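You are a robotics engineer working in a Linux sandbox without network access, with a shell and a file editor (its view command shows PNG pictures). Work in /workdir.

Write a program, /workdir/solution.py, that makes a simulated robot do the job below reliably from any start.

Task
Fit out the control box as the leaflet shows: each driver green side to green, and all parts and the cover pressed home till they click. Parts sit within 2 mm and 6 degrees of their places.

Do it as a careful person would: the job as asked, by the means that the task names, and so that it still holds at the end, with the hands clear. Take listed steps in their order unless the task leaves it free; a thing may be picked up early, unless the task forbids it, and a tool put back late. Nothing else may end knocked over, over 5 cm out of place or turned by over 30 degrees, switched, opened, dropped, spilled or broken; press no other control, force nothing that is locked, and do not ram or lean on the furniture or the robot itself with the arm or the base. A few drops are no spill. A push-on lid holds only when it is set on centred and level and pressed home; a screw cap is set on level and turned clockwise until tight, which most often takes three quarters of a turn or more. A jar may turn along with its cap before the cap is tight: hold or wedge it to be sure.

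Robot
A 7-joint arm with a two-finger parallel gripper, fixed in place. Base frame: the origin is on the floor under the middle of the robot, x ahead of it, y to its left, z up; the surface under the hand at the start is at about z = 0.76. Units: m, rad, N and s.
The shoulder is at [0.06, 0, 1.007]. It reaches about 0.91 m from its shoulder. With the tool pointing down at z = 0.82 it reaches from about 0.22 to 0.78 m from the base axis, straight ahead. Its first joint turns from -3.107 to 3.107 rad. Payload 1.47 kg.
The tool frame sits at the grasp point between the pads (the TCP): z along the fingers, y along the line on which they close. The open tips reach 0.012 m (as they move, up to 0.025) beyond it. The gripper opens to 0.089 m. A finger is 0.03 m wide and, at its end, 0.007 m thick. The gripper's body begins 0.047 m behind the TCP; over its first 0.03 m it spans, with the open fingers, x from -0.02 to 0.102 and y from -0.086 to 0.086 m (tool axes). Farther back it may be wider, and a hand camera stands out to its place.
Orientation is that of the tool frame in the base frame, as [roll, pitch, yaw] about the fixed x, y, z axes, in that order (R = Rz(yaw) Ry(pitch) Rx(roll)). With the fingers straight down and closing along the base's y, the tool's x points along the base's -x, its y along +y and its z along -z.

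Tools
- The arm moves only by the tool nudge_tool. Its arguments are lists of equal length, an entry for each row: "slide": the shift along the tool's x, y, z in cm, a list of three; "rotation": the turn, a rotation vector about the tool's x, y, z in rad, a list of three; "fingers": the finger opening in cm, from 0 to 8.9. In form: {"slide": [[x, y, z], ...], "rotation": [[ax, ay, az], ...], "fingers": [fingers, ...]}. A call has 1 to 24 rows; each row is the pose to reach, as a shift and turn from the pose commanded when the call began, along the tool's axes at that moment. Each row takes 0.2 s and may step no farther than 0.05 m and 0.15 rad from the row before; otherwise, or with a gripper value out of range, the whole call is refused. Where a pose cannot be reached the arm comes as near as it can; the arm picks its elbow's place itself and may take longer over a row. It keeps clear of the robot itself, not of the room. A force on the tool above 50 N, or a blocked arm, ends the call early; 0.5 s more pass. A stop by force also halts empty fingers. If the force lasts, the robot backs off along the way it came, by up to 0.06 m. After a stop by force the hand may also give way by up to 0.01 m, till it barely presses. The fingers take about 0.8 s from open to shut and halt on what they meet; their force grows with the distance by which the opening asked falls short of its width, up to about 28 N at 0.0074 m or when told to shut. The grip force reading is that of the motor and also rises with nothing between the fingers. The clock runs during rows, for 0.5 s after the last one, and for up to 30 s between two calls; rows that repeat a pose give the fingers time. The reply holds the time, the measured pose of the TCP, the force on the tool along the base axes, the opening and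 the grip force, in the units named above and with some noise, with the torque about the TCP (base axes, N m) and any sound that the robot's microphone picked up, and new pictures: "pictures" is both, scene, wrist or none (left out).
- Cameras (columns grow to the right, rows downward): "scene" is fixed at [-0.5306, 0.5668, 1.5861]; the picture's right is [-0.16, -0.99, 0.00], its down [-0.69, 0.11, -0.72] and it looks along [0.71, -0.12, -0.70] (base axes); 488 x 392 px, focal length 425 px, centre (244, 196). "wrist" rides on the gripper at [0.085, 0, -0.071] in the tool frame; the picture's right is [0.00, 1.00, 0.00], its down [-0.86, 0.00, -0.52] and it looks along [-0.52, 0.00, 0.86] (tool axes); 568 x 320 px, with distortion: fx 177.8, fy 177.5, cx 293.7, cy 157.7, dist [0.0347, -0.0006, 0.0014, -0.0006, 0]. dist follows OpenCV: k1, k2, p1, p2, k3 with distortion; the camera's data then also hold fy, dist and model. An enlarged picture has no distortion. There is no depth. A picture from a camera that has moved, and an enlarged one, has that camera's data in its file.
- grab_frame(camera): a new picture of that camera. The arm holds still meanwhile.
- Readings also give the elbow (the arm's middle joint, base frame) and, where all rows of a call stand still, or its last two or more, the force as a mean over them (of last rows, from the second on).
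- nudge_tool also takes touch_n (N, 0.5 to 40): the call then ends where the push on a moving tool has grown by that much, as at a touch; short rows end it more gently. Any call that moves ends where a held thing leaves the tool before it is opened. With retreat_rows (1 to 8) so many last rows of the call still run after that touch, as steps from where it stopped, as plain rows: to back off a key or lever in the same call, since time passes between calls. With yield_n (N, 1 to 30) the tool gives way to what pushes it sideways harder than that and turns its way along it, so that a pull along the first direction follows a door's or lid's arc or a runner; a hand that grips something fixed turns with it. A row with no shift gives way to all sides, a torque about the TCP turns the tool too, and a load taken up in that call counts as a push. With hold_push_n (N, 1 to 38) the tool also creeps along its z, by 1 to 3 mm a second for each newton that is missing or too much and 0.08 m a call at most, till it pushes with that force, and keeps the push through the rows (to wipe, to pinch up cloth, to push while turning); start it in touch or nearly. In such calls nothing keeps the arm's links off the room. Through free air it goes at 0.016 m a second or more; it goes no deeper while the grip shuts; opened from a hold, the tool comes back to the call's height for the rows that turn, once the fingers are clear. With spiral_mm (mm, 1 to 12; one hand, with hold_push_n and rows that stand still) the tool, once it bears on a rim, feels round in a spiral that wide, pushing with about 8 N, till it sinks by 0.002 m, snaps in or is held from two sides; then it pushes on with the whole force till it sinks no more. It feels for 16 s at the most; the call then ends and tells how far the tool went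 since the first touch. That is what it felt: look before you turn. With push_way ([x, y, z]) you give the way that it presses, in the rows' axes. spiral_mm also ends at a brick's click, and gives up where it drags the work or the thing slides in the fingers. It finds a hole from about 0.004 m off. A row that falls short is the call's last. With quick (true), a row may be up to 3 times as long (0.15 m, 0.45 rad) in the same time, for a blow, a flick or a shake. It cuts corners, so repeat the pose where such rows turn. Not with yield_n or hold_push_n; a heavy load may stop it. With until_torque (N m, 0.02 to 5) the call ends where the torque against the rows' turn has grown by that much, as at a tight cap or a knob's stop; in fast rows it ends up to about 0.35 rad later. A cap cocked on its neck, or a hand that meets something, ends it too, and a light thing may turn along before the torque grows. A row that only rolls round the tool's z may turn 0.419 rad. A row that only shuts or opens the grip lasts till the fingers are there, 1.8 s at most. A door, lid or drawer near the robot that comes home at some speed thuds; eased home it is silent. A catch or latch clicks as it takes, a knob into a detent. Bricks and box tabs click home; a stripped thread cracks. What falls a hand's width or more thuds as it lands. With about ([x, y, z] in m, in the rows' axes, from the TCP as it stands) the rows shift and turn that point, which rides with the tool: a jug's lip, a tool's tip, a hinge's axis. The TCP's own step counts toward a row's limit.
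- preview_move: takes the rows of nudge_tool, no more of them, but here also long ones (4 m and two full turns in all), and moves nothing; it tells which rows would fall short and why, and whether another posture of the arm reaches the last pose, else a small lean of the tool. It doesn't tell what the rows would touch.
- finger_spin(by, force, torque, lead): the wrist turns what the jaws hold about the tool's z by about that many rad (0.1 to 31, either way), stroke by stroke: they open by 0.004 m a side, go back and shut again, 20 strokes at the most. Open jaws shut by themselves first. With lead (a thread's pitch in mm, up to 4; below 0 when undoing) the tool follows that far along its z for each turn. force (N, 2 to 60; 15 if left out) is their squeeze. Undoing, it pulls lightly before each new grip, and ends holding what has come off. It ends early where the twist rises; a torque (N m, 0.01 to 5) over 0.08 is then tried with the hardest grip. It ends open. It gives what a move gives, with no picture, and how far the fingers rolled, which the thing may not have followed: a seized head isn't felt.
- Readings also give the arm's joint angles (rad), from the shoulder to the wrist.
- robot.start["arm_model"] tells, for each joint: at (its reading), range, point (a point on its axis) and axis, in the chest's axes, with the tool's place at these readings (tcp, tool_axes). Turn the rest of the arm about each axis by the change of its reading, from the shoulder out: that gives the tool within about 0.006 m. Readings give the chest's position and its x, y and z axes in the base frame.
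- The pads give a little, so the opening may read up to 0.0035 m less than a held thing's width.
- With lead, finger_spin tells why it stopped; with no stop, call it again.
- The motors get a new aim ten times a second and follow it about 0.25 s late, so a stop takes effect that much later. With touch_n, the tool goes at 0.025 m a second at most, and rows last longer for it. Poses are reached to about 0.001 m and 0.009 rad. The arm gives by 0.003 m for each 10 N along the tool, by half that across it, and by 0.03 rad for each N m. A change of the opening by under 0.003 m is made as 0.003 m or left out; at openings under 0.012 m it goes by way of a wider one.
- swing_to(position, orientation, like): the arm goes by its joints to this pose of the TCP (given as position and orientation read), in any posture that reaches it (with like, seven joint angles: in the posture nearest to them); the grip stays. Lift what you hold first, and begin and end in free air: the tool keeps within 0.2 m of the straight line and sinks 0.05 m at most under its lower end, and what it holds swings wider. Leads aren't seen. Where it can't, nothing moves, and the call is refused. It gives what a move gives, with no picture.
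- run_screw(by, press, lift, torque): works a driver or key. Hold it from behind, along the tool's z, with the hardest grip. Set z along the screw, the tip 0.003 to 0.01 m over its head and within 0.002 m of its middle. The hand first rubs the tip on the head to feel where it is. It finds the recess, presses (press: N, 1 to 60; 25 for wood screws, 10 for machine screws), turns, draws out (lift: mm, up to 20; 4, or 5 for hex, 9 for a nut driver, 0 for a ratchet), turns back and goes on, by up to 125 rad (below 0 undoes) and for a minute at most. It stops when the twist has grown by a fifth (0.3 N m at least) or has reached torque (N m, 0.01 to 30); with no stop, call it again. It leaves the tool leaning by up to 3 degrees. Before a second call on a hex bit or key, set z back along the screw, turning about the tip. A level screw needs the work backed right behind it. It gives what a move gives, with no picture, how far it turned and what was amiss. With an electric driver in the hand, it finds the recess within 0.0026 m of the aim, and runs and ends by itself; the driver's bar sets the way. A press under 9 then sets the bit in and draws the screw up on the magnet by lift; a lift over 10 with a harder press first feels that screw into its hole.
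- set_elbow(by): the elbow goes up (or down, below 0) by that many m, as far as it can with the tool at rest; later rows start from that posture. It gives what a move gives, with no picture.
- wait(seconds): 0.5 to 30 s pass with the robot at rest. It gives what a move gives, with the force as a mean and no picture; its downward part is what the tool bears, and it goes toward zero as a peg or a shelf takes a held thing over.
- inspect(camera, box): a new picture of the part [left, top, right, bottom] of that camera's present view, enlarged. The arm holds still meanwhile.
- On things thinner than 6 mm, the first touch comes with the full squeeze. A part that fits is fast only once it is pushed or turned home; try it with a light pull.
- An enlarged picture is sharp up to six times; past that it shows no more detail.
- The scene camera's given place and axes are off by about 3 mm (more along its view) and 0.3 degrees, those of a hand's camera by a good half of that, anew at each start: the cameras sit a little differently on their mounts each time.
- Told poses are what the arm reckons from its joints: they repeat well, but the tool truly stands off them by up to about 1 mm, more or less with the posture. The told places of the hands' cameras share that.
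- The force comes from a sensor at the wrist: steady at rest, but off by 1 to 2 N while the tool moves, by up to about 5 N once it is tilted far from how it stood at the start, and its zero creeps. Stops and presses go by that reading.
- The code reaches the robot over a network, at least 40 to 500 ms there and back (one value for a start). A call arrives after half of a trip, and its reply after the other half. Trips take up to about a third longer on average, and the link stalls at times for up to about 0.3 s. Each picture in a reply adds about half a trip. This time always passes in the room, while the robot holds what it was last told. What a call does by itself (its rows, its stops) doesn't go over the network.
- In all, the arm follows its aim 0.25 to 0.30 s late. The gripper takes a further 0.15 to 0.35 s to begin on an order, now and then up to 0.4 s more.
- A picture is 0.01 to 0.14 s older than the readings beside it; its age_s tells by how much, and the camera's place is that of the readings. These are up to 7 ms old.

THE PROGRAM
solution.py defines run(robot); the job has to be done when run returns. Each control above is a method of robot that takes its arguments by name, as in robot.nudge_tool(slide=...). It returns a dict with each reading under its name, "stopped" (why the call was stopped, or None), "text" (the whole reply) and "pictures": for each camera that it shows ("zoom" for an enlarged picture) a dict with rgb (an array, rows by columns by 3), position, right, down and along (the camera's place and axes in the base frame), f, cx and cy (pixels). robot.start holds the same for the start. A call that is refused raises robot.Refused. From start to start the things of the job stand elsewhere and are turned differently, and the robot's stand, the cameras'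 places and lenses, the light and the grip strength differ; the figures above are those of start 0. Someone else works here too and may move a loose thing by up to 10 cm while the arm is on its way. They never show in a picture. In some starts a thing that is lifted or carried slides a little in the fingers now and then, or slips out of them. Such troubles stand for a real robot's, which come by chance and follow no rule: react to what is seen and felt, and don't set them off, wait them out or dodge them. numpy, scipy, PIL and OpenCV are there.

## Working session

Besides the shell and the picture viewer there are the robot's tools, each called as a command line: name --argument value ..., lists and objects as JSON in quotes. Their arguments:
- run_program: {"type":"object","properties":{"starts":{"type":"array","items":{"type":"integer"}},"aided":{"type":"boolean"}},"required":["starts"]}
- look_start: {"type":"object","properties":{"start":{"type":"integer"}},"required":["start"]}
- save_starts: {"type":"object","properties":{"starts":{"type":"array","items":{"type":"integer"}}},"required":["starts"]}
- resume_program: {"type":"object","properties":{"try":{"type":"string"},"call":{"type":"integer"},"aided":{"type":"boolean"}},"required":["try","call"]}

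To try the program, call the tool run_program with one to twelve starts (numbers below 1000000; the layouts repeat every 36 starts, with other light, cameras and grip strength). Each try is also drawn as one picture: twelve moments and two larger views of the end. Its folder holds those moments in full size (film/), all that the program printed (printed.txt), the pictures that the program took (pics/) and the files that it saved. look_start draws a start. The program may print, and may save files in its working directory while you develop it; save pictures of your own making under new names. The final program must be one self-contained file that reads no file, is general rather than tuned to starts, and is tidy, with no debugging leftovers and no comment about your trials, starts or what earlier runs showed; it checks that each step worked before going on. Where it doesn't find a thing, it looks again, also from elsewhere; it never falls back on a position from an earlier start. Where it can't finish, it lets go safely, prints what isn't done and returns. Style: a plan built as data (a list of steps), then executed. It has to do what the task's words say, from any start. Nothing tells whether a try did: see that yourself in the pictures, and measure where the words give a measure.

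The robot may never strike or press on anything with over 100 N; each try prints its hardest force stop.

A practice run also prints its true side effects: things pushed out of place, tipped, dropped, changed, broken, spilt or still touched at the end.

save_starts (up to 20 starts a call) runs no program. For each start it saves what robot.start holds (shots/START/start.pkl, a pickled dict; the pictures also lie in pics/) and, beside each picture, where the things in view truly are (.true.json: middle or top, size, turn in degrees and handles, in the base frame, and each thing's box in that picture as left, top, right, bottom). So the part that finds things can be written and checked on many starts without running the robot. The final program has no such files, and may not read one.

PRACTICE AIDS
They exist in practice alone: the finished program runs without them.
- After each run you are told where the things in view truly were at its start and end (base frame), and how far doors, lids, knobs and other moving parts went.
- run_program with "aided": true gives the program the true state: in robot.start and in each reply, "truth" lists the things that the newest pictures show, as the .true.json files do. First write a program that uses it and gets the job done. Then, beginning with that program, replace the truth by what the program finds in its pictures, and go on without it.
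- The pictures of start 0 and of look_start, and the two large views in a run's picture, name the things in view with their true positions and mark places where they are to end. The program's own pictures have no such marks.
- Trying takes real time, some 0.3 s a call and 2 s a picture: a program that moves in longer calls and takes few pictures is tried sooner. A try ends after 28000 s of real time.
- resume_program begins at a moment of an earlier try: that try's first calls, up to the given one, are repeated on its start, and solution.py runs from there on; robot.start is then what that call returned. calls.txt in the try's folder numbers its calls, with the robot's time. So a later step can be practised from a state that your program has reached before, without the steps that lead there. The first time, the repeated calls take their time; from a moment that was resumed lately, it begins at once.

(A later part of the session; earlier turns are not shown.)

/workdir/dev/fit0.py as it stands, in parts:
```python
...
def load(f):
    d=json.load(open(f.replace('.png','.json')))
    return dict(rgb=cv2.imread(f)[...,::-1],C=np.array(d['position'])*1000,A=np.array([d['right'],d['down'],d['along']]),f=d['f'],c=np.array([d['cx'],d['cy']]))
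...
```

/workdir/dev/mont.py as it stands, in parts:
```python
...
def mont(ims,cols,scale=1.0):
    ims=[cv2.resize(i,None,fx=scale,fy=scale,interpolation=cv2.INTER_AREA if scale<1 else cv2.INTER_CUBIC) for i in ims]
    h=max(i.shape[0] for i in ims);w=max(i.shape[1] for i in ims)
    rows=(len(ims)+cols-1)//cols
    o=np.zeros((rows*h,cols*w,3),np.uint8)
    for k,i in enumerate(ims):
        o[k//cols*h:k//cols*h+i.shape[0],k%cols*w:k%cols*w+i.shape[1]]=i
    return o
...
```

```bash
cd /workdir && ls && ls src dev runs && cat src/a_geom.py src/b_shapes.py src/d_arm.py
```

```text
__pycache__
dev
pics
runs
shots
solution.py
src
start0
dev:
e1.py
e2.py
e3.py
e4.py
f1.pkl
f1.py
fit0.py
k1.py
kin.py
lib0.py
m1.png
m2.png
mk.sh
mont.py
truth.py

runs:
002_start1
003_start0
004_start1
005_start1
006_start1
007_start0
007_start1
007_start10
007_start12
007_start16
007_start18
007_start2
007_start3
007_start4
007_start5
007_start6
007_start8

src:
a_geom.py
b_shapes.py
d_arm.py
"""Fit out the control box: four drivers, two fuses, the relay and the cover.

The parts lie on their sides. Each one is carried to a clear spot at the bench's
front edge, gripped there from the side, turned upright, lined up over its socket
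with the wrist camera and pressed home. Lengths are in mm, angles in rad, and a
pose is a 4 x 4 matrix in the base frame.
"""
from collections import namedtuple
from itertools import product

import cv2
import numpy as np
from scipy.spatial.transform import Rotation

BENCH = 760.0
X, Y, Z = np.eye(3)


class Trouble(Exception):
    """A step did not go as planned and may be tried again."""


# ---------------------------------------------------------------- geometry

def unit(v):
    return v / np.maximum(np.linalg.norm(v, axis=-1, keepdims=True), 1e-12)


def shift(v):
    pose = np.eye(4)
    pose[:3, 3] = v
    return pose


def turn(v):
    pose = np.eye(4)
    pose[:3, :3] = cv2.Rodrigues(np.asarray(v, float))[0]
    return pose


def inverse(pose):
    return np.linalg.inv(pose)


def carry(pose, points):
    return np.asarray(points) @ pose[:3, :3].T + pose[:3, 3]


def turn_vector(pose):
    return Rotation.from_matrix(pose[:3, :3]).as_rotvec()


def heading(v):
    return np.arctan2(v[1], v[0])


def level(angle):
    return np.array([np.cos(angle), np.sin(angle), 0.0])


def wrap(angle, period=2 * np.pi):
    return (angle + period / 2) % period - period / 2


def lattice(*axes):
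    return np.stack(np.meshgrid(*axes, indexing="ij"), -1).reshape(-1, len(axes))


class Shape:
    """A rigid thing made of blocks (x0, x1, y0, y1, z0, z1, colour)."""

    def __init__(self, blocks, step=1.2):
        self.blocks = blocks
        bounds = np.array([b[:6] for b in blocks], float).reshape(-1, 3, 2)
        self.lo, self.hi = bounds.min(2), bounds.max(2)
        self.colours = sorted({b[6] for b in blocks})
        self.colour = np.array([self.colours.index(b[6]) for b in blocks])
        self.middle = (self.lo.min(0) + self.hi.max(0)) / 2
        self.radius = np.linalg.norm(self.hi.max(0) - self.middle)
        self.corners = np.concatenate([lattice(*b) for b in bounds])
        points, axes = [], []
        for lo, hi in zip(self.lo, self.hi):
            for axis in range(3):
                count = min(int((hi - lo)[axis] / step), 24)
                spans = [(lo[k], hi[k]) for k in range(3)]
                spans[axis] = np.linspace(lo[axis], hi[axis], count + 2)[1:-1]
                points.append(lattice(*spans))
                axes += [axis] * (4 * count)
        self.edge_points, self.edge_ways = np.concatenate(points), np.eye(3)[axes]

    def cast(self, origin, rays):
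        """Each ray's first hit: distance in ray lengths, block (-1: none) and face axis."""
        slope = (1 / np.where(np.abs(rays) < 1e-9, 1e-9, rays)).astype(np.float32)
        enter, leave = [], np.inf
        for k in range(3):
            a = slope[:, k, None] * (self.lo[:, k] - origin[k]).astype(np.float32)
            b = slope[:, k, None] * (self.hi[:, k] - origin[k]).astype(np.float32)
            enter.append(np.minimum(a, b))
            leave = np.minimum(leave, np.maximum(a, b))
        hit = np.maximum(np.maximum(enter[0], enter[1]), enter[2])
        hit[(hit > leave) | (hit < 0)] = np.inf
        rows, block = np.arange(len(rays)), hit.argmin(1)
        face = np.argmax([e[rows, block] for e in enter], 0)
        hit = hit[rows, block]
        return hit, np.where(np.isfinite(hit), block, -1), face

    def distance(self, points):
        """How far the points (in the shape's frame) are from the shape."""
        gaps = np.maximum(np.maximum(self.lo - points[:, None], points[:, None] - self.hi), 0)
        return np.sqrt((gaps ** 2).sum(2).min(1))


# ---------------------------------------------------------------- the things
# A part's origin is the middle of the face that sits on its socket; its pins point along -z.

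PIN = 5.5


def driver_shape(colour):
    blocks = [(-7.6, 7.6, -10.15, 10.15, 2.5, 4.1, colour), (-5, 5, -3, 9, 4.1, 7.1, colour)]
    blocks += [(-5, 5, y, y + 1, 7.1, 17.1, colour) for y in np.linspace(-3, 8, 5)]
    for side, strip in ((-1, "green"), (1, "black")):
        blocks += [(side * 5.1, side * 7.6, -10.15, 10.15, *z, strip) for z in ((0, 2.5), (4.1, 4.9))]
        blocks += [(side * 6.03, side * 6.67, y - 0.32, y + 0.32, -PIN, 0, "brass")
                   for y in 2.54 * (np.arange(8) - 3.5)]
    return Shape(blocks, 1.4)


def fuse_shape(colour):
    return Shape([(-1.8, 1.8, -9.25, 9.25, 0, 10.5, colour), (-2.5, 2.5, -9.55, 9.55, 10.5, 12.3, colour)]
                 + [(-0.32, 0.32, side * 2.1, side * 7.25, -PIN, 0, "brass") for side in (-1, 1)], 0.8)


def relay_shape():
    return Shape([(-7.6, 7.6, -11.2, 11.2, 0, 24.9, "blue")]
                 + [(x * 4.1, x * 4.9, y * 3.2, y * 8.1, -PIN, 0, "brass") for x in (-1, 1) for y in (-1, 1)], 0.9)


def box_shape():
    blocks = [(-70, 70, -52.5, 52.5, 0, 14, "black"), (-64.8, 64.8, -47.3, 47.3, 14, 18.3, "board"),
              (42, 60, -43, -35, 18.3, 27, "green")]
    for side in (-1, 1):
        blocks += [(side * 64.8, side * 66.9, -49.4, 49.4, 14, 19, "black"),
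                   (-64.8, 64.8, side * 47.3, side * 49.4, 14, 19, "black")]
    for x in (-45, -15, 15, 45):
        blocks += [(x - 10.05, x, 12.45, 37.55, 18.3, 27, "green"), (x, x + 10.05, 12.45, 37.55, 18.3, 27, "black")]
    for x, half_x, half_y in ((-45, 3.8, 10.65), (-17, 3.8, 10.65), (16, 8.3, 11.4)):
        blocks.append((x - half_x, x + half_x, -21 - half_y, -21 + half_y, 18.3, 27, "white"))
    return Shape(blocks, 2.5)


BOX = box_shape()
COVER = Shape([(-70, 70, -52.5, 52.5, 0, 43, "smoke"), (-19.8, 19.8, -19.8, 19.8, 43, 57, "black")], 2.5)


# ---------------------------------------------------------------- the arm

CAMERA = np.array([85.0, 0.0, -71.0])
TIP = np.array([0.0, 0.0, 24.7])


def tool_axes(yaw, tilt=0.0):
    """Fingers down, the camera toward `yaw`; a positive tilt raises the camera."""
    return turn(Z * (yaw + np.pi)) @ turn(Y * tilt) @ np.diag([-1.0, 1, -1, 1])


class Kinematics:
    """The arm's joints, as the start readings describe them."""

    def __init__(self, start):
        model = start["arm_model"]
        chest = shift(1000 * np.array(start["chest position"]))
        chest[:3, :3] = np.array(start["chest axes"]).T
        self.zero = np.array(model["at"])
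        self.low, self.high = np.array(model["range"]).T
        self.points = carry(chest, 1000 * np.array(model["point"]))
        self.axes = unit(np.array(model["axis"]) @ chest[:3, :3].T)
        tool = shift(1000 * np.array(model["tcp"]))
        tool[:3, :3] = Rotation.from_matrix(np.array(model["tool_axes"]).T).as_matrix()
        self.tool = chest @ tool

    def forward(self, joints):
        """The tool's pose, and a point on and the direction of each joint's axis."""
        rot, offset = np.eye(3), np.zeros(3)
        points, axes = [], []
        for point, axis, angle in zip(self.points, self.axes, joints - self.zero):
            points.append(rot @ point + offset)
            axes.append(rot @ axis)
            rot = rot @ cv2.Rodrigues(axis * angle)[0]
            offset = points[-1] - rot @ point
        pose = shift(offset)
        pose[:3, :3] = rot
        return pose @ self.tool, np.array(points), np.array(axes)

    def solve(self, goal, joints):
        """Joint angles near the given ones that reach the goal, or None."""
        low, high = self.low + 0.08, self.high - 0.08
        low[3] = 0.55
        joints = np.clip(joints, low, high)
        for _ in range(40):
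            pose, points, axes = self.forward(joints)
            error = np.r_[goal[:3, 3] - pose[:3, 3], 250 * turn_vector(goal @ inverse(pose))]
            if np.linalg.norm(error) < 0.3:
                return joints
            jacobian = np.r_[np.cross(axes, pose[:3, 3] - points).T, 250 * axes.T]
            for _ in range(2):
                step = jacobian.T @ np.linalg.solve(jacobian @ jacobian.T + 60 * np.eye(6), error)
                jacobian[:, ((joints <= low) & (step < 0)) | ((joints >= high) & (step > 0))] = 0
            joints = np.clip(joints + step * min(1, 0.5 / (np.abs(step).max() + 1e-9)), low, high)
        return None

    def strain(self, joints):
        """How awkward a posture is: near joint stops, low elbow, wrist close to the base."""
        _, points, _ = self.forward(joints)
        room = np.minimum(joints - self.low, self.high - joints)
        elbow, wrist = points[3], points[5]
        cramped = 210 - np.hypot(*(wrist - points[0])[:2])
        return (8 * (np.maximum(0.45 - room, 0) ** 2).sum() + 0.12 * joints[2] ** 2 + 0.1 * joints[4] ** 2
                + max(0, BENCH + 290 - elbow[2]) / 30 + max(0, cramped) / 20)

    def postures(self, goal, present):
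        """Postures that reach the goal, the easiest and nearest first."""
        bearing = heading(goal[:3, 3] - 150 * goal[:3, 2] - self.points[0])
        if np.linalg.norm(goal[:3, 3] - 247 * goal[:3, 2] - self.points[0]) > 726:
            return []
        roll = wrap(bearing - heading(goal[:3, 0] + goal[:3, 2] * goal[2, 0]))
        seeds = [present]
        for side in (0, -1, 1):
            seeds.append(np.array([bearing - 0.6 * side, 0.6, 0.9 * side, 1.8, -0.4 * side, 0.8,
                                   wrap(roll + 0.4 * side)]))
        found = [q for q in (self.solve(goal, seed) for seed in seeds) if q is not None]
        return sorted(found, key=lambda q: self.strain(q) + 0.05 * ((q - present) ** 2).sum())


def glide(start, goal, spin=None, pace=35.0):
    """Poses that take the fingertips straight to the goal, turning by `spin` about the vertical."""
    if spin is None:
        spin = wrap(heading(goal[:3, 1]) - heading(start[:3, 1]))
    rest = turn_vector(inverse(start) @ turn(-spin * Z) @ goal)
    first, last = carry(start, TIP), carry(goal, TIP)
    angle = abs(spin) + np.linalg.norm(rest)
    count = int(max((np.linalg.norm(last - first) + 25 * angle) / pace, angle / 0.13)) + 1
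    axes = shift(-start[:3, 3]) @ start
    return [shift(first + s * (last - first)) @ turn(s * spin * Z) @ axes @ turn(s * rest) @ shift(-TIP)
            for s in np.arange(1, count + 1) / count]


class Arm:
    """The robot's controls in mm, with the newest readings."""

    def __init__(self, robot):
        self.robot = robot
        self.kinematics = Kinematics(robot.start)
        self.opening = 89.0
        self.clicks = 0
        self.read(robot.start)

    def read(self, reply):
        self.reply = reply
        self.pose = shift(1000 * np.array(reply["position"]))
        self.pose[:3, :3] = Rotation.from_euler("xyz", reply["orientation"]).as_matrix()
        self.joints = np.array(reply["joint angles"])
        self.width = 1000 * reply["gripper_width"]
        self.force = np.array(reply.get("mean force", reply["contact_force"]))
        self.clicks += "click" in reply["text"]
        return reply["stopped"]

    def as_rows(self, poses):
        steps = [inverse(self.pose) @ pose for pose in poses]
        return dict(slide=[(s[:3, 3] / 10).tolist() for s in steps],
                    rotation=[turn_vector(s).tolist() for s in steps],
                    fingers=[self.opening / 10] * len(steps))

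    def follow(self, poses, **options):
        """Run through the poses; gives the reason if the arm was stopped on the way."""
        done = 0
        while done < len(poses):
            batch = poses[done:done + 20]
            done += len(batch)
            stopped = self.read(self.robot.nudge_tool(
                **self.as_rows(glide(self.pose, batch[0])[:3] + batch[1:]), **options))
            if stopped:
                return stopped
            if np.abs(inverse(self.pose) @ batch[-1] - np.eye(4))[:3, 3].max() > 30:
                return "out of reach"
        return None

    def move(self, goal, pace=35.0, **options):
        return self.follow(glide(self.pose, goal, pace=pace), **options)

    def grip(self, opening):
        self.opening = opening
        self.follow([self.pose] * 2)

    def spin_to(self, goal):
        """The turn about the vertical that reaches the goal without running the wrist into its stop."""
        def bearing(pose):
            return heading(carry(pose, -150 * Z) - self.kinematics.points[0])

        def twist(pose):
            return wrap(heading(pose[:3, 1]) + np.pi / 2 - bearing(pose))

        now = twist(self.pose)
        if abs(now + self.joints[6]) > 4.5:
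            now -= 2 * np.pi * np.sign(now)
        return twist(goal) - now + wrap(bearing(goal) - bearing(self.pose))

    def route(self, goal, height):
        """Up to a fingertip height, across and down."""
        def raised(pose):
            return shift(Z * max(0, height - carry(pose, TIP)[2])) @ pose

        up, over = raised(self.pose), raised(goal)
        return ((glide(self.pose, up) if up[2, 3] > self.pose[2, 3] else [])
                + glide(up, over, self.spin_to(goal))
                + (glide(over, goal) if over[2, 3] > goal[2, 3] else []))
```

```bash
cd /workdir && cat dev/fit0.py dev/e4.py dev/mont.py dev/mk.sh; nproc; free -g
```

```text
import numpy as np, cv2, json, glob, sys
sys.path.insert(0,'/workdir/dev')
from scipy.optimize import least_squares
from scipy.spatial.transform import Rotation as Rot
from kin import rotv
from mont import mont
np.set_printoptions(precision=3,suppress=True,linewidth=170)
def load(f):
    d=json.load(open(f.replace('.png','.json')))
    return dict(rgb=cv2.imread(f)[...,::-1],C=np.array(d['position'])*1000,A=np.array([d['right'],d['down'],d['along']]),f=d['f'],c=np.array([d['cx'],d['cy']]))
def cast(lo,hi,o,d):
    inv=1/np.where(np.abs(d)<1e-9,1e-9,d)[:,None]
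    a,b=(lo-o)*inv,(hi-o)*inv
    near=np.minimum(a,b); t=near.max(2)
    t[t>np.maximum(a,b).min(2)]=np.inf
    i=t.argmin(1); k=np.arange(len(d))
    t=t[k,i]
    return t,np.where(np.isfinite(t),i,-1),near[k,i].argmax(1)
def samples(lo,hi,step):
    I,F,AX=[],[],[]
    for i,(l,h) in enumerate(zip(lo,hi)):
        for ax in range(3):
            n=int((h-l)[ax]/step)
            if n<1: continue
            n=min(n,30)
            for a in (0,1):
                for b in (0,1):
                    for s in (np.arange(n)+1)/(n+1):
                        f=np.zeros(3); f[ax]=s; f[(ax+1)%3]=a; f[(ax+2)%3]=b
                        I.append(i);F.append(f);AX.append(ax)
    return np.array(I),np.array(F),np.array(AX)
def cam(v,x):
    return v['C']+v['A'].T@x[:3], rotv(x[3:6]/200)@v['A']
def proj(v,x,P):
    C,A=cam(v,x); q=(P-C)@A.T
    return q[:,:2]/q[:,2:]*v['f']+v['c']-0.5, q[:,2]
def samp(img,uv):
    sh=uv.shape[:-1]; u=uv.reshape(-1,sh[-1],2).astype(np.float32)
    return cv2.remap(img,u[...,0],u[...,1],cv2.INTER_LINEAR,borderMode=cv2.BORDER_REPLICATE).reshape(*sh,-1)
def match(v,x,boxes,R,t,S,rng):
    lo,hi,lab=boxes; I,F,AX=S
    P=lo[I]+F*(hi-lo)[I]; C,A=cam(v,x); o=R.T@(C-t)
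    T=np.eye(3)[AX]; D=P-o; N=np.cross(T,D); sn=np.linalg.norm(N,axis=1)/np.linalg.norm(D,axis=1); N/=np.linalg.norm(N,axis=1)[:,None]
    ok=(cast(lo,hi,o,D)[0]>1-3e-4)&(sn>0.3)
    ta,ia,aa=cast(lo,hi,o,D-0.2*N); tb,ib,ab=cast(lo,hi,o,D+0.2*N)
    la=np.where(ia<0,-1,lab[ia]); lb=np.where(ib<0,-1,lab[ib])
    ok&=(la!=lb)|((aa!=ab)&(la>=0))
    uv,z=proj(v,x,P@R.T+t); n=proj(v,x,(P+N*0.1)@R.T+t)[0]-uv; tt=proj(v,x,(P+T*0.1)@R.T+t)[0]-uv
    tt/=np.linalg.norm(tt,axis=1)[:,None]; n-=tt*(n*tt).sum(1)[:,None]; n/=np.linalg.norm(n,axis=1)[:,None]
    H,W=v['rgb'].shape[:2]; ok&=(uv>4).all(1)&(uv[:,0]<W-5)&(uv[:,1]<H-5)
    k=np.where(ok)[0]; uv,n,tt,z=uv[k],n[k],tt[k],z[k]
    if len(k)==0: return None
    img=cv2.GaussianBlur(np.sqrt(v['rgb'].astype(np.float32)/255),(0,0),0.7)
    px=v['f']/np.median(z); m=max(3,int(rng*px*2)); s=np.arange(-m-1,m+2)*0.5
    pr=sum(samp(img,uv[:,None]+s[None,:,None]*n[:,None]+o_*tt[:,None]) for o_ in (-2,0,2))/3
    g=np.linalg.norm(pr[:,2:]-pr[:,:-2],axis=2); s=s[1:-1]
    j=(g*np.exp(-0.5*(s/(rng*px*0.7))**2))[:,1:-1].argmax(1)+1; r=np.arange(len(k))
    a,b,c=g[r,j-1],g[r,j],g[r,j+1]; pk=(b>=a-0.003)&(b>=c-0.003)&(b>0.012)
    off=s[j]+0.5*np.clip(0.5*(a-c)/np.minimum(a-2*b+c,-1e-6),-1,1)
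    w=pk*np.minimum(1,b/0.05)*np.where(la[k]==lb[k],0.3,1)
    return dict(k=k,uv=uv+off[:,None]*n,n=n/px,w=w,uv0=uv)
def build(fn,d):
    B=fn(**d); return np.array([b[0:6:2] for b in B],float),np.array([b[1:6:2] for b in B],float),np.array([b[6] for b in B])
def fit(objs,x,free_cam=True,ranges=(2.5,1.5,1,0.7,0.5,0.4),verbose=True):
    for rng in ranges:
        M=[]
        for o in objs:
            B=build(o['fn'],o['d']); o['S']=samples(B[0],B[1],o.get('step',1.2))
            o['M']=[match(v,x,B,o['R'],o['t'],o['S'],rng) for v in o['V']]
        def unpack(p):
            xx=x+p[:6]*free_cam; i=6; out=[]
            for o in objs:
                q=p[i:i+6]*o.get('dof',np.ones(6)); i+=6
                d=dict(o['d'])
                for n in o['free']: d[n]+=p[i]; i+=1
                out.append((rotv(q[3:]/20)@o['R'],o['t']+q[:3],d))
            return xx,out
        def res(p):
            xx,out=unpack(p); r=[p*0.05]
            for o,(R,t,d) in zip(objs,out):
                lo,hi,_=build(o['fn'],d); I,F,_=o['S']; P=(lo[I]+F*(hi-lo)[I])@R.T+t
                for v,m in zip(o['V'],o['M']):
                    if m: r.append(((proj(v,xx,P[m['k']])[0]-m['uv'])*m['n']).sum(1)*np.sqrt(m['w']))
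            return np.concatenate(r)
        s=least_squares(res,np.zeros(6+sum(6+len(o['free']) for o in objs)),loss='cauchy',f_scale=rng/3,max_nfev=15)
        x,out=unpack(s.x)
        for o,(R,t,d) in zip(objs,out): o.update(R=R,t=t,d=d)
        if verbose: print(rng,'med',np.median(np.abs(s.fun[s.fun!=0])).round(3),x)
    return x
def draw(o,x,sc=2,crop=None):
    ims=[]; B=build(o['fn'],o['d']); S=samples(B[0],B[1],o.get('step',1.2)/2)
    for v in o['V']:
        m=match(v,x,B,o['R'],o['t'],S,0.5); im=cv2.resize(v['rgb'][...,::-1],None,fx=sc,fy=sc,interpolation=cv2.INTER_CUBIC)
        if m:
            for p in m['uv0']: cv2.circle(im,tuple(np.round(((p+0.5)*sc-0.5)*4).astype(int)),4,(0,255,255),-1,cv2.LINE_AA,2)
        ims.append(im if crop is None else im[int(crop[1]*sc):int(crop[3]*sc),int(crop[0]*sc):int(crop[2]*sc)])
    return ims
def lying(c,udir,tilt):
    u=np.array([np.cos(udir)*np.sin(tilt),np.sin(udir)*np.sin(tilt),np.cos(tilt)]); y=np.cross(u,[0,0,1]); y/=np.linalg.norm(y)
    return np.array([np.cross(y,u),y,u]).T
def driver(w=7.6,l=10.15,hh=2.5,pcb=4.1,st=4.9,hw=2.5,sx=4.5,y0=-8.5,y1=4,top=16.5,base=6,fin=1.2,pin=6,px=6.35,pp=2.54):
    B=[(-w,-w+hw,-l,l,0,hh,1),(w-hw,w,-l,l,0,hh,2),(-w,w,-l,l,hh,pcb,0),(-w,-w+hw,-l,l,pcb,st,1),(w-hw,w,-l,l,pcb,st,2),(-sx,sx,y0,y1,pcb,base,0)]
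    B+=[(-sx,sx,y,y+fin,base,top,0) for y in np.linspace(y0,y1-fin,5)]
    B+=[(s*px-.32,s*px+.32,y-.32,y+.32,-pin,0,3) for s in (-1,1) for y in (np.arange(8)-3.5)*pp]
    return B
def fuse(w=2,l=9.3,h=10.5,w2=2.55,l2=9.55,top=12.3,pin=6,b0=2,b1=7.2):
    return [(-w,w,-l,l,0,h,0),(-w2,w2,-l2,l2,h,top,0),(-.3,.3,b0,b1,-pin,0,3),(-.3,.3,-b1,-b0,-pin,0,3)]
def relay(w=7.75,l=11,h=24,pin=6,b0=3,b1=8,px=4):
    return [(-w,w,-l,l,0,h,0)]+[(s*px-.4,s*px+.4,*sorted((k*b0,k*b1)),-pin,0,3) for s in (-1,1) for k in (-1,1)]
def box(L=70,W=52.5,h=14,l=67.5,w=50,rim=19,th=2,pcb=16,top=27,dx=29,x0=0,dy=29,sw=10,sl=12,f1=-46,f2=-20,fy=-17,fw=4,fl=10,rx=11,rw=8,rl=11):
    B=[(-L,L,-W,W,0,h,0),(-l,l,-w,-w+th,h,rim,0),(-l,l,w-th,w,h,rim,0),(-l,-l+th,-w,w,h,rim,0),(l-th,l,-w,w,h,rim,0),(-l+th,l-th,-w+th,w-th,h,pcb,1)]
    for k in range(4):
        x=x0+(k-1.5)*dx; B+=[(x-sw,x,dy-sl,dy+sl,pcb,top,2),(x,x+sw,dy-sl,dy+sl,pcb,top,3)]
    B+=[(x-a,x+a,fy-b,fy+b,pcb,top,4) for x,a,b in ((f1,fw,fl),(f2,fw,fl),(rx,rw,rl))]
    return B
def cover(L=70,W=52.5,h=47,f=20,top=58,fx=0,fy=0):
    return [(-L,L,-W,W,0,h,0),(fx-f,fx+f,fy-f,fy+f,h,top,1)]
import inspect
def defaults(fn): return {k:float(p.default) for k,p in inspect.signature(fn).parameters.items()}
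import pickle
np.set_printoptions(precision=2,suppress=True,linewidth=160)
def run(robot):
    a=Arm(robot); D=[]; truth={}
    def note(r,tag,**k):
        for t in r.get('truth',[]): truth[(t['name'],tuple(t['centre']))]=t
        p=list(r['pictures'].values())[0]; D.append(dict(tag=tag,pic=p,tool=a.pose,width=a.width,**k)); return p
    def wide(tag,**k): return note(robot.grab_frame(camera='wrist'),tag,**k)
    def zoom(c,pt,size,tag,**k):
        d=np.array(pt)/1000-c['position']; z=d@c['along']; x,y=d@c['right']/z,d@c['down']/z; kk=1+0.0347*(x*x+y*y)
        u=c['cx']+c['f']*x*kk; v=c['cy']+c['f']*y*kk; h=size/2000*c['f']/z
        return note(robot.inspect(camera='wrist',box=[int(max(0,u-h)),int(max(0,v-h)),int(min(568,u+h)),int(min(320,v+h))]),tag,**k)
    def go(T,h=900):
        s=a.follow(a.route(T,h)); e=inverse(T)@a.pose
        if s or np.abs(e[:3,3]).max()>3: print('short',s,e[:3,3],a.joints)
    def above(p,h,yaw,tilt,off=(0,0,0)): 
        R=tool_axes(yaw,tilt); return shift(np.array(p)+Z*h+off-carry(R,CAMERA))@R
    for t in robot.start['truth']: truth[(t['name'],tuple(t['centre']))]=t
    go(above([560,0,760],520,0,0.3),1150); wide('over')
    if abs(a.joints[2])>0.3: a.read(robot.set_elbow(by=0.2)); print('elbow',a.joints)
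    box=[t for t in truth.values() if t['name']=='control box'][0]; bc=np.array(box['centre'])*1000*[1,1,0]+Z*760
    n=0.785 if abs(heading(bc))>0.45 else 0.0
    for k,s in enumerate((-170,200)):
        p=bc+s*level(n+np.pi/2)
        go(above(p,400,n,0.3)); c=wide('survey')
        for d in (-90,90): zoom(c,p+d*level(n),230,'surveyzoom')
        if k==0:
            for w in (89,30):
                a.grip(w); zoom(c,carry(a.pose,[0,0,12]),70 if w>50 else 45,'finger')
            a.grip(40)
    r=robot.preview_move(**a.as_rows([shift([300,0,0])@a.pose,shift([0,0,-100])@a.pose])); print(r)
    for t in list(truth.values()):
        if t['name'] in ('motor driver','extruder driver','ten-amp fuse','twenty-amp fuse','bed relay','fan cover','control box'):
            p=np.array(t['centre'])*1000; b=heading(p); big=t['size'][0]>0.1
            h=230 if big else 180; far=np.hypot(*p[:2])>720
            yaw=b if p@level(n+np.pi/2)<bc@level(n+np.pi/2)+150 else n-0.5
            go(above(p,h,yaw,0.35 if far else 0.2),900); c=wide('closewide',thing=t); zoom(c,p,170 if big else 60,'close',thing=t)
            go(above(p,h-10,yaw,0.5 if far else 0.2,-70*level(b)-60*level(n+np.pi/2)),800); c=wide('closewide',thing=t); zoom(c,p,170 if big else 60,'close',thing=t)
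    pickle.dump((D,list(truth.values()),n),open('data.pkl','wb'))
import sys,cv2,numpy as np
def mont(ims,cols,scale=1.0):
    ims=[cv2.resize(i,None,fx=scale,fy=scale,interpolation=cv2.INTER_AREA if scale<1 else cv2.INTER_CUBIC) for i in ims]
    h=max(i.shape[0] for i in ims);w=max(i.shape[1] for i in ims)
    rows=(len(ims)+cols-1)//cols
    o=np.zeros((rows*h,cols*w,3),np.uint8)
    for k,i in enumerate(ims):
        o[k//cols*h:k//cols*h+i.shape[0],k%cols*w:k%cols*w+i.shape[1]]=i
    return o
if __name__=='__main__':
    out,cols,sc=sys.argv[1],int(sys.argv[2]),float(sys.argv[3])
    cv2.imwrite(out,mont([cv2.imread(f) for f in sys.argv[4:]],cols,sc))
#!/bin/bash
# mk.sh [extra files]: concatenates src/[a-y]*.py and extras (default src/z_main.py)
cd /workdir; cat src/[a-y]_*.py ${@:-src/z_main.py} > solution.py; python3 -m py_compile solution.py
2
               total        used        free      shared  buff/cache   available
Mem:               3           0           3           0           0           3
Swap:              0           0           0
```

View /workdir/start0/pics/000_scene.png

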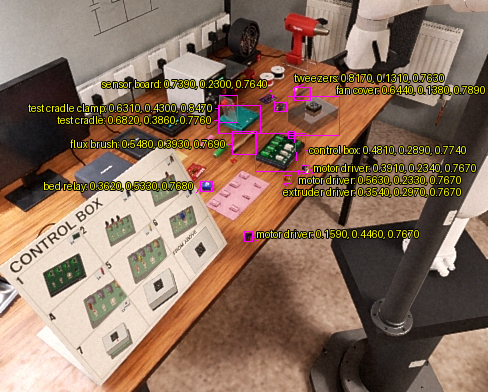

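```bash
cd /workdir && cat runs/007_start2/printed.txt | cut -c1-400 | head -30; python3 - <<'E'
import pickle,numpy as np,cv2,sys
sys.path.insert(0,'dev')
from mont import mont
D,T,n=pickle.load(open('runs/007_start2/data.pkl','rb'))
for d in D: print(d['tag'],d['pic']['rgb'].shape,round(d['pic']['f']),np.round(d['pic']['position'],3),d.get('thing',{}).get('name'))
print(D[0]['pic'].keys()); print(T[0])
cv2.imwrite('dev/m1.png',mont([d['pic']['rgb'][...,::-1] for d in D[:9]],3,0.9))
E
```

```text
{'stopped': None, 'text': 'would fall short: row 1, 2 (row 1: the arm is stretched; short by 0.097 m and 0.0 rad; another posture of the arm reaches the last pose)', 'would fall short': 'row 1, 2 (row 1: the arm is stretched; short by 0.097 m and 0.0 rad; another posture of the arm reaches the last pose)', 'truth': [{'name': 'control box', 'centre': [0.611, 0.025, 0.774], 'size': [0.14, 0.105, 0.0
over (320, 568, 3) 178 [5.590e-01 1.000e-03 1.278e+00] None
survey (320, 568, 3) 178 [ 0.609 -0.144  1.159] None
surveyzoom (319, 568, 3) 568 [ 0.609 -0.144  1.159] None
surveyzoom (319, 568, 3) 523 [ 0.609 -0.144  1.159] None
finger (319, 568, 3) 521 [ 0.609 -0.144  1.159] None
finger (319, 568, 3) 806 [ 0.609 -0.144  1.159] None
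survey (320, 568, 3) 178 [0.612 0.227 1.158] None
surveyzoom (319, 568, 3) 568 [0.612 0.227 1.158] None
surveyzoom (319, 568, 3) 518 [0.612 0.227 1.158] None
closewide (320, 568, 3) 178 [0.609 0.026 1.003] control box
close (319, 568, 3) 408 [0.609 0.026 1.003] control box
closewide (320, 568, 3) 178 [ 0.54  -0.037  0.993] control box
close (319, 568, 3) 603 [ 0.54  -0.037  0.993] control box
closewide (320, 568, 3) 178 [0.477 0.248 0.946] motor driver
close (319, 568, 3) 909 [0.477 0.248 0.946] motor driver
closewide (320, 568, 3) 178 [0.414 0.152 0.936] motor driver
close (319, 568, 3) 835 [0.414 0.153 0.936] motor driver
closewide (320, 568, 3) 178 [0.658 0.27  0.946] motor driver
close (319, 568, 3) 895 [0.658 0.27  0.945] motor driver
closewide (320, 568, 3) 178 [0.594 0.18  0.936] motor driver
close (319, 568, 3) 824 [0.594 0.18  0.935] motor driver
closewide (320, 568, 3) 178 [0.69  0.195 0.945] motor driver
close (319, 568, 3) 909 [0.69  0.195 0.945] motor driver
closewide (320, 568, 3) 178 [0.621 0.114 0.935] motor driver
close (319, 568, 3) 814 [0.621 0.114 0.935] motor driver
closewide (320, 568, 3) 178 [0.509 0.322 0.946] extruder driver
close (319, 568, 3) 909 [0.509 0.322 0.946] extruder driver
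closewide (320, 568, 3) 178 [0.448 0.221 0.935] extruder driver
close (319, 568, 3) 847 [0.448 0.222 0.935] extruder driver
closewide (320, 568, 3) 178 [0.529 0.138 0.941] ten-amp fuse
close (319, 568, 3) 909 [0.529 0.138 0.941] ten-amp fuse
closewide (320, 568, 3) 178 [0.459 0.059 0.93 ] ten-amp fuse
close (319, 568, 3) 1287 [0.46  0.059 0.93 ] ten-amp fuse
closewide (320, 568, 3) 178 [0.592 0.214 0.944] twenty-amp fuse
close (319, 568, 3) 894 [0.592 0.214 0.944] twenty-amp fuse
closewide (320, 568, 3) 178 [0.525 0.129 0.936] twenty-amp fuse
close (319, 568, 3) 824 [0.525 0.129 0.936] twenty-amp fuse
closewide (320, 568, 3) 178 [0.476 0.07  0.948] bed relay
close (319, 568, 3) 909 [0.476 0.07  0.948] bed relay
closewide (320, 568, 3) 178 [ 0.406 -0.001  0.936] bed relay
close (319, 568, 3) 1296 [ 0.407 -0.     0.936] bed relay
closewide (320, 568, 3) 178 [ 0.567 -0.177  1.018] fan cover
close (319, 568, 3) 411 [ 0.567 -0.177  1.018] fan cover
closewide (320, 568, 3) 178 [ 0.499 -0.216  1.008] fan cover
close (319, 568, 3) 492 [ 0.499 -0.216  1.008] fan cover
dict_keys(['position', 'right', 'down', 'along', 'f', 'cx', 'cy', 'fy', 'dist', 'model', 'age_s', 'rgb'])
{'name': 'control box', 'centre': [0.611, 0.025, 0.774], 'size': [0.14, 0.105, 0.027], 'yaw': 75.0, 'tilt': 0, 'foot_top_z': [0.76, 0.787]}
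```

View /workdir/dev/m1.png

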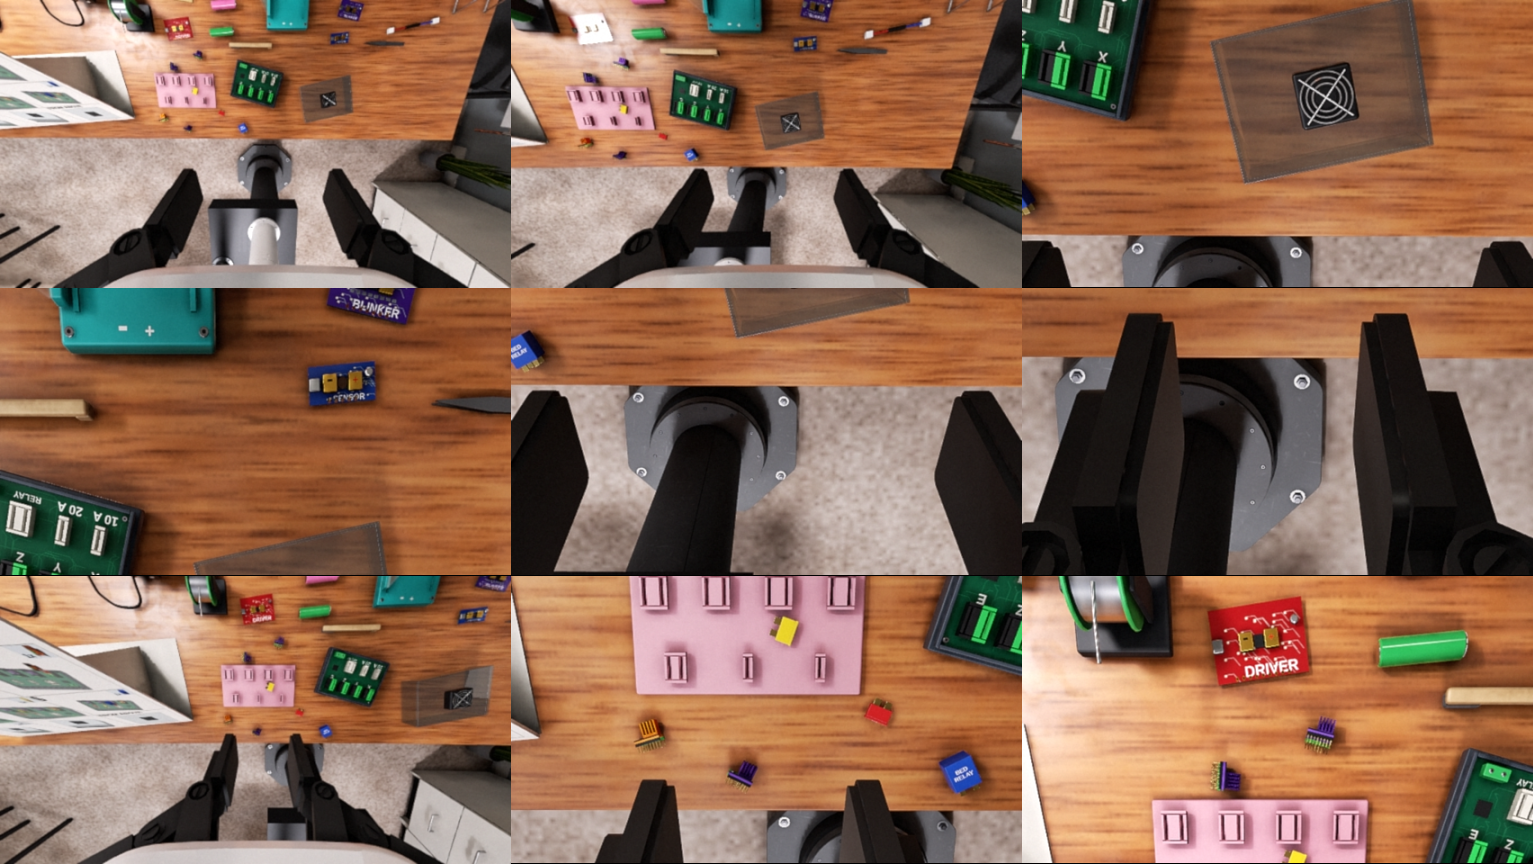

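```bash
cd /workdir && for s in 0 2 3 4 8 10 12 18; do echo == $s; grep -E '^(short|elbow)' runs/007_start$s/printed.txt | cut -c1-200; done; python3 - <<'E'
import pickle,numpy as np,cv2,sys
sys.path.insert(0,'dev')
from mont import mont
ims=[]
for s in (0,2,3,4,8,10,12,18):
    D,T,n=pickle.load(open(f'runs/007_start{s}/data.pkl','rb'))
    c=[d for d in D if d['tag']=='close' and d['thing']['size'][0]<0.1][::2]
    for d in c[:7]:
        im=d['pic']['rgb'][...,::-1]; ims.append(cv2.resize(im[:,124:444],(200,200),interpolation=cv2.INTER_AREA))
    ims+= [np.zeros((200,200,3),np.uint8)]*(7-len(c[:7]))
cv2.imwrite('dev/m2.png',mont(ims,7,1.0))
E
```

```text
== 0
elbow [ 0.47 -0.35 -0.36  1.83 -0.16  1.34  0.12]
== 2
== 3
elbow [ 0.58 -0.37 -0.43  1.83 -0.2   1.35  0.15]
== 4
== 8
elbow [-0.66 -0.38  0.49  1.82  0.24  1.36 -0.18]
== 10
elbow [-0.58 -0.36  0.44  1.82  0.19  1.35 -0.15]
== 12
elbow [ 0.12 -0.33 -0.09  1.84 -0.04  1.32  0.03]
== 18
elbow [ 0.47 -0.35 -0.36  1.83 -0.16  1.35  0.12]
```

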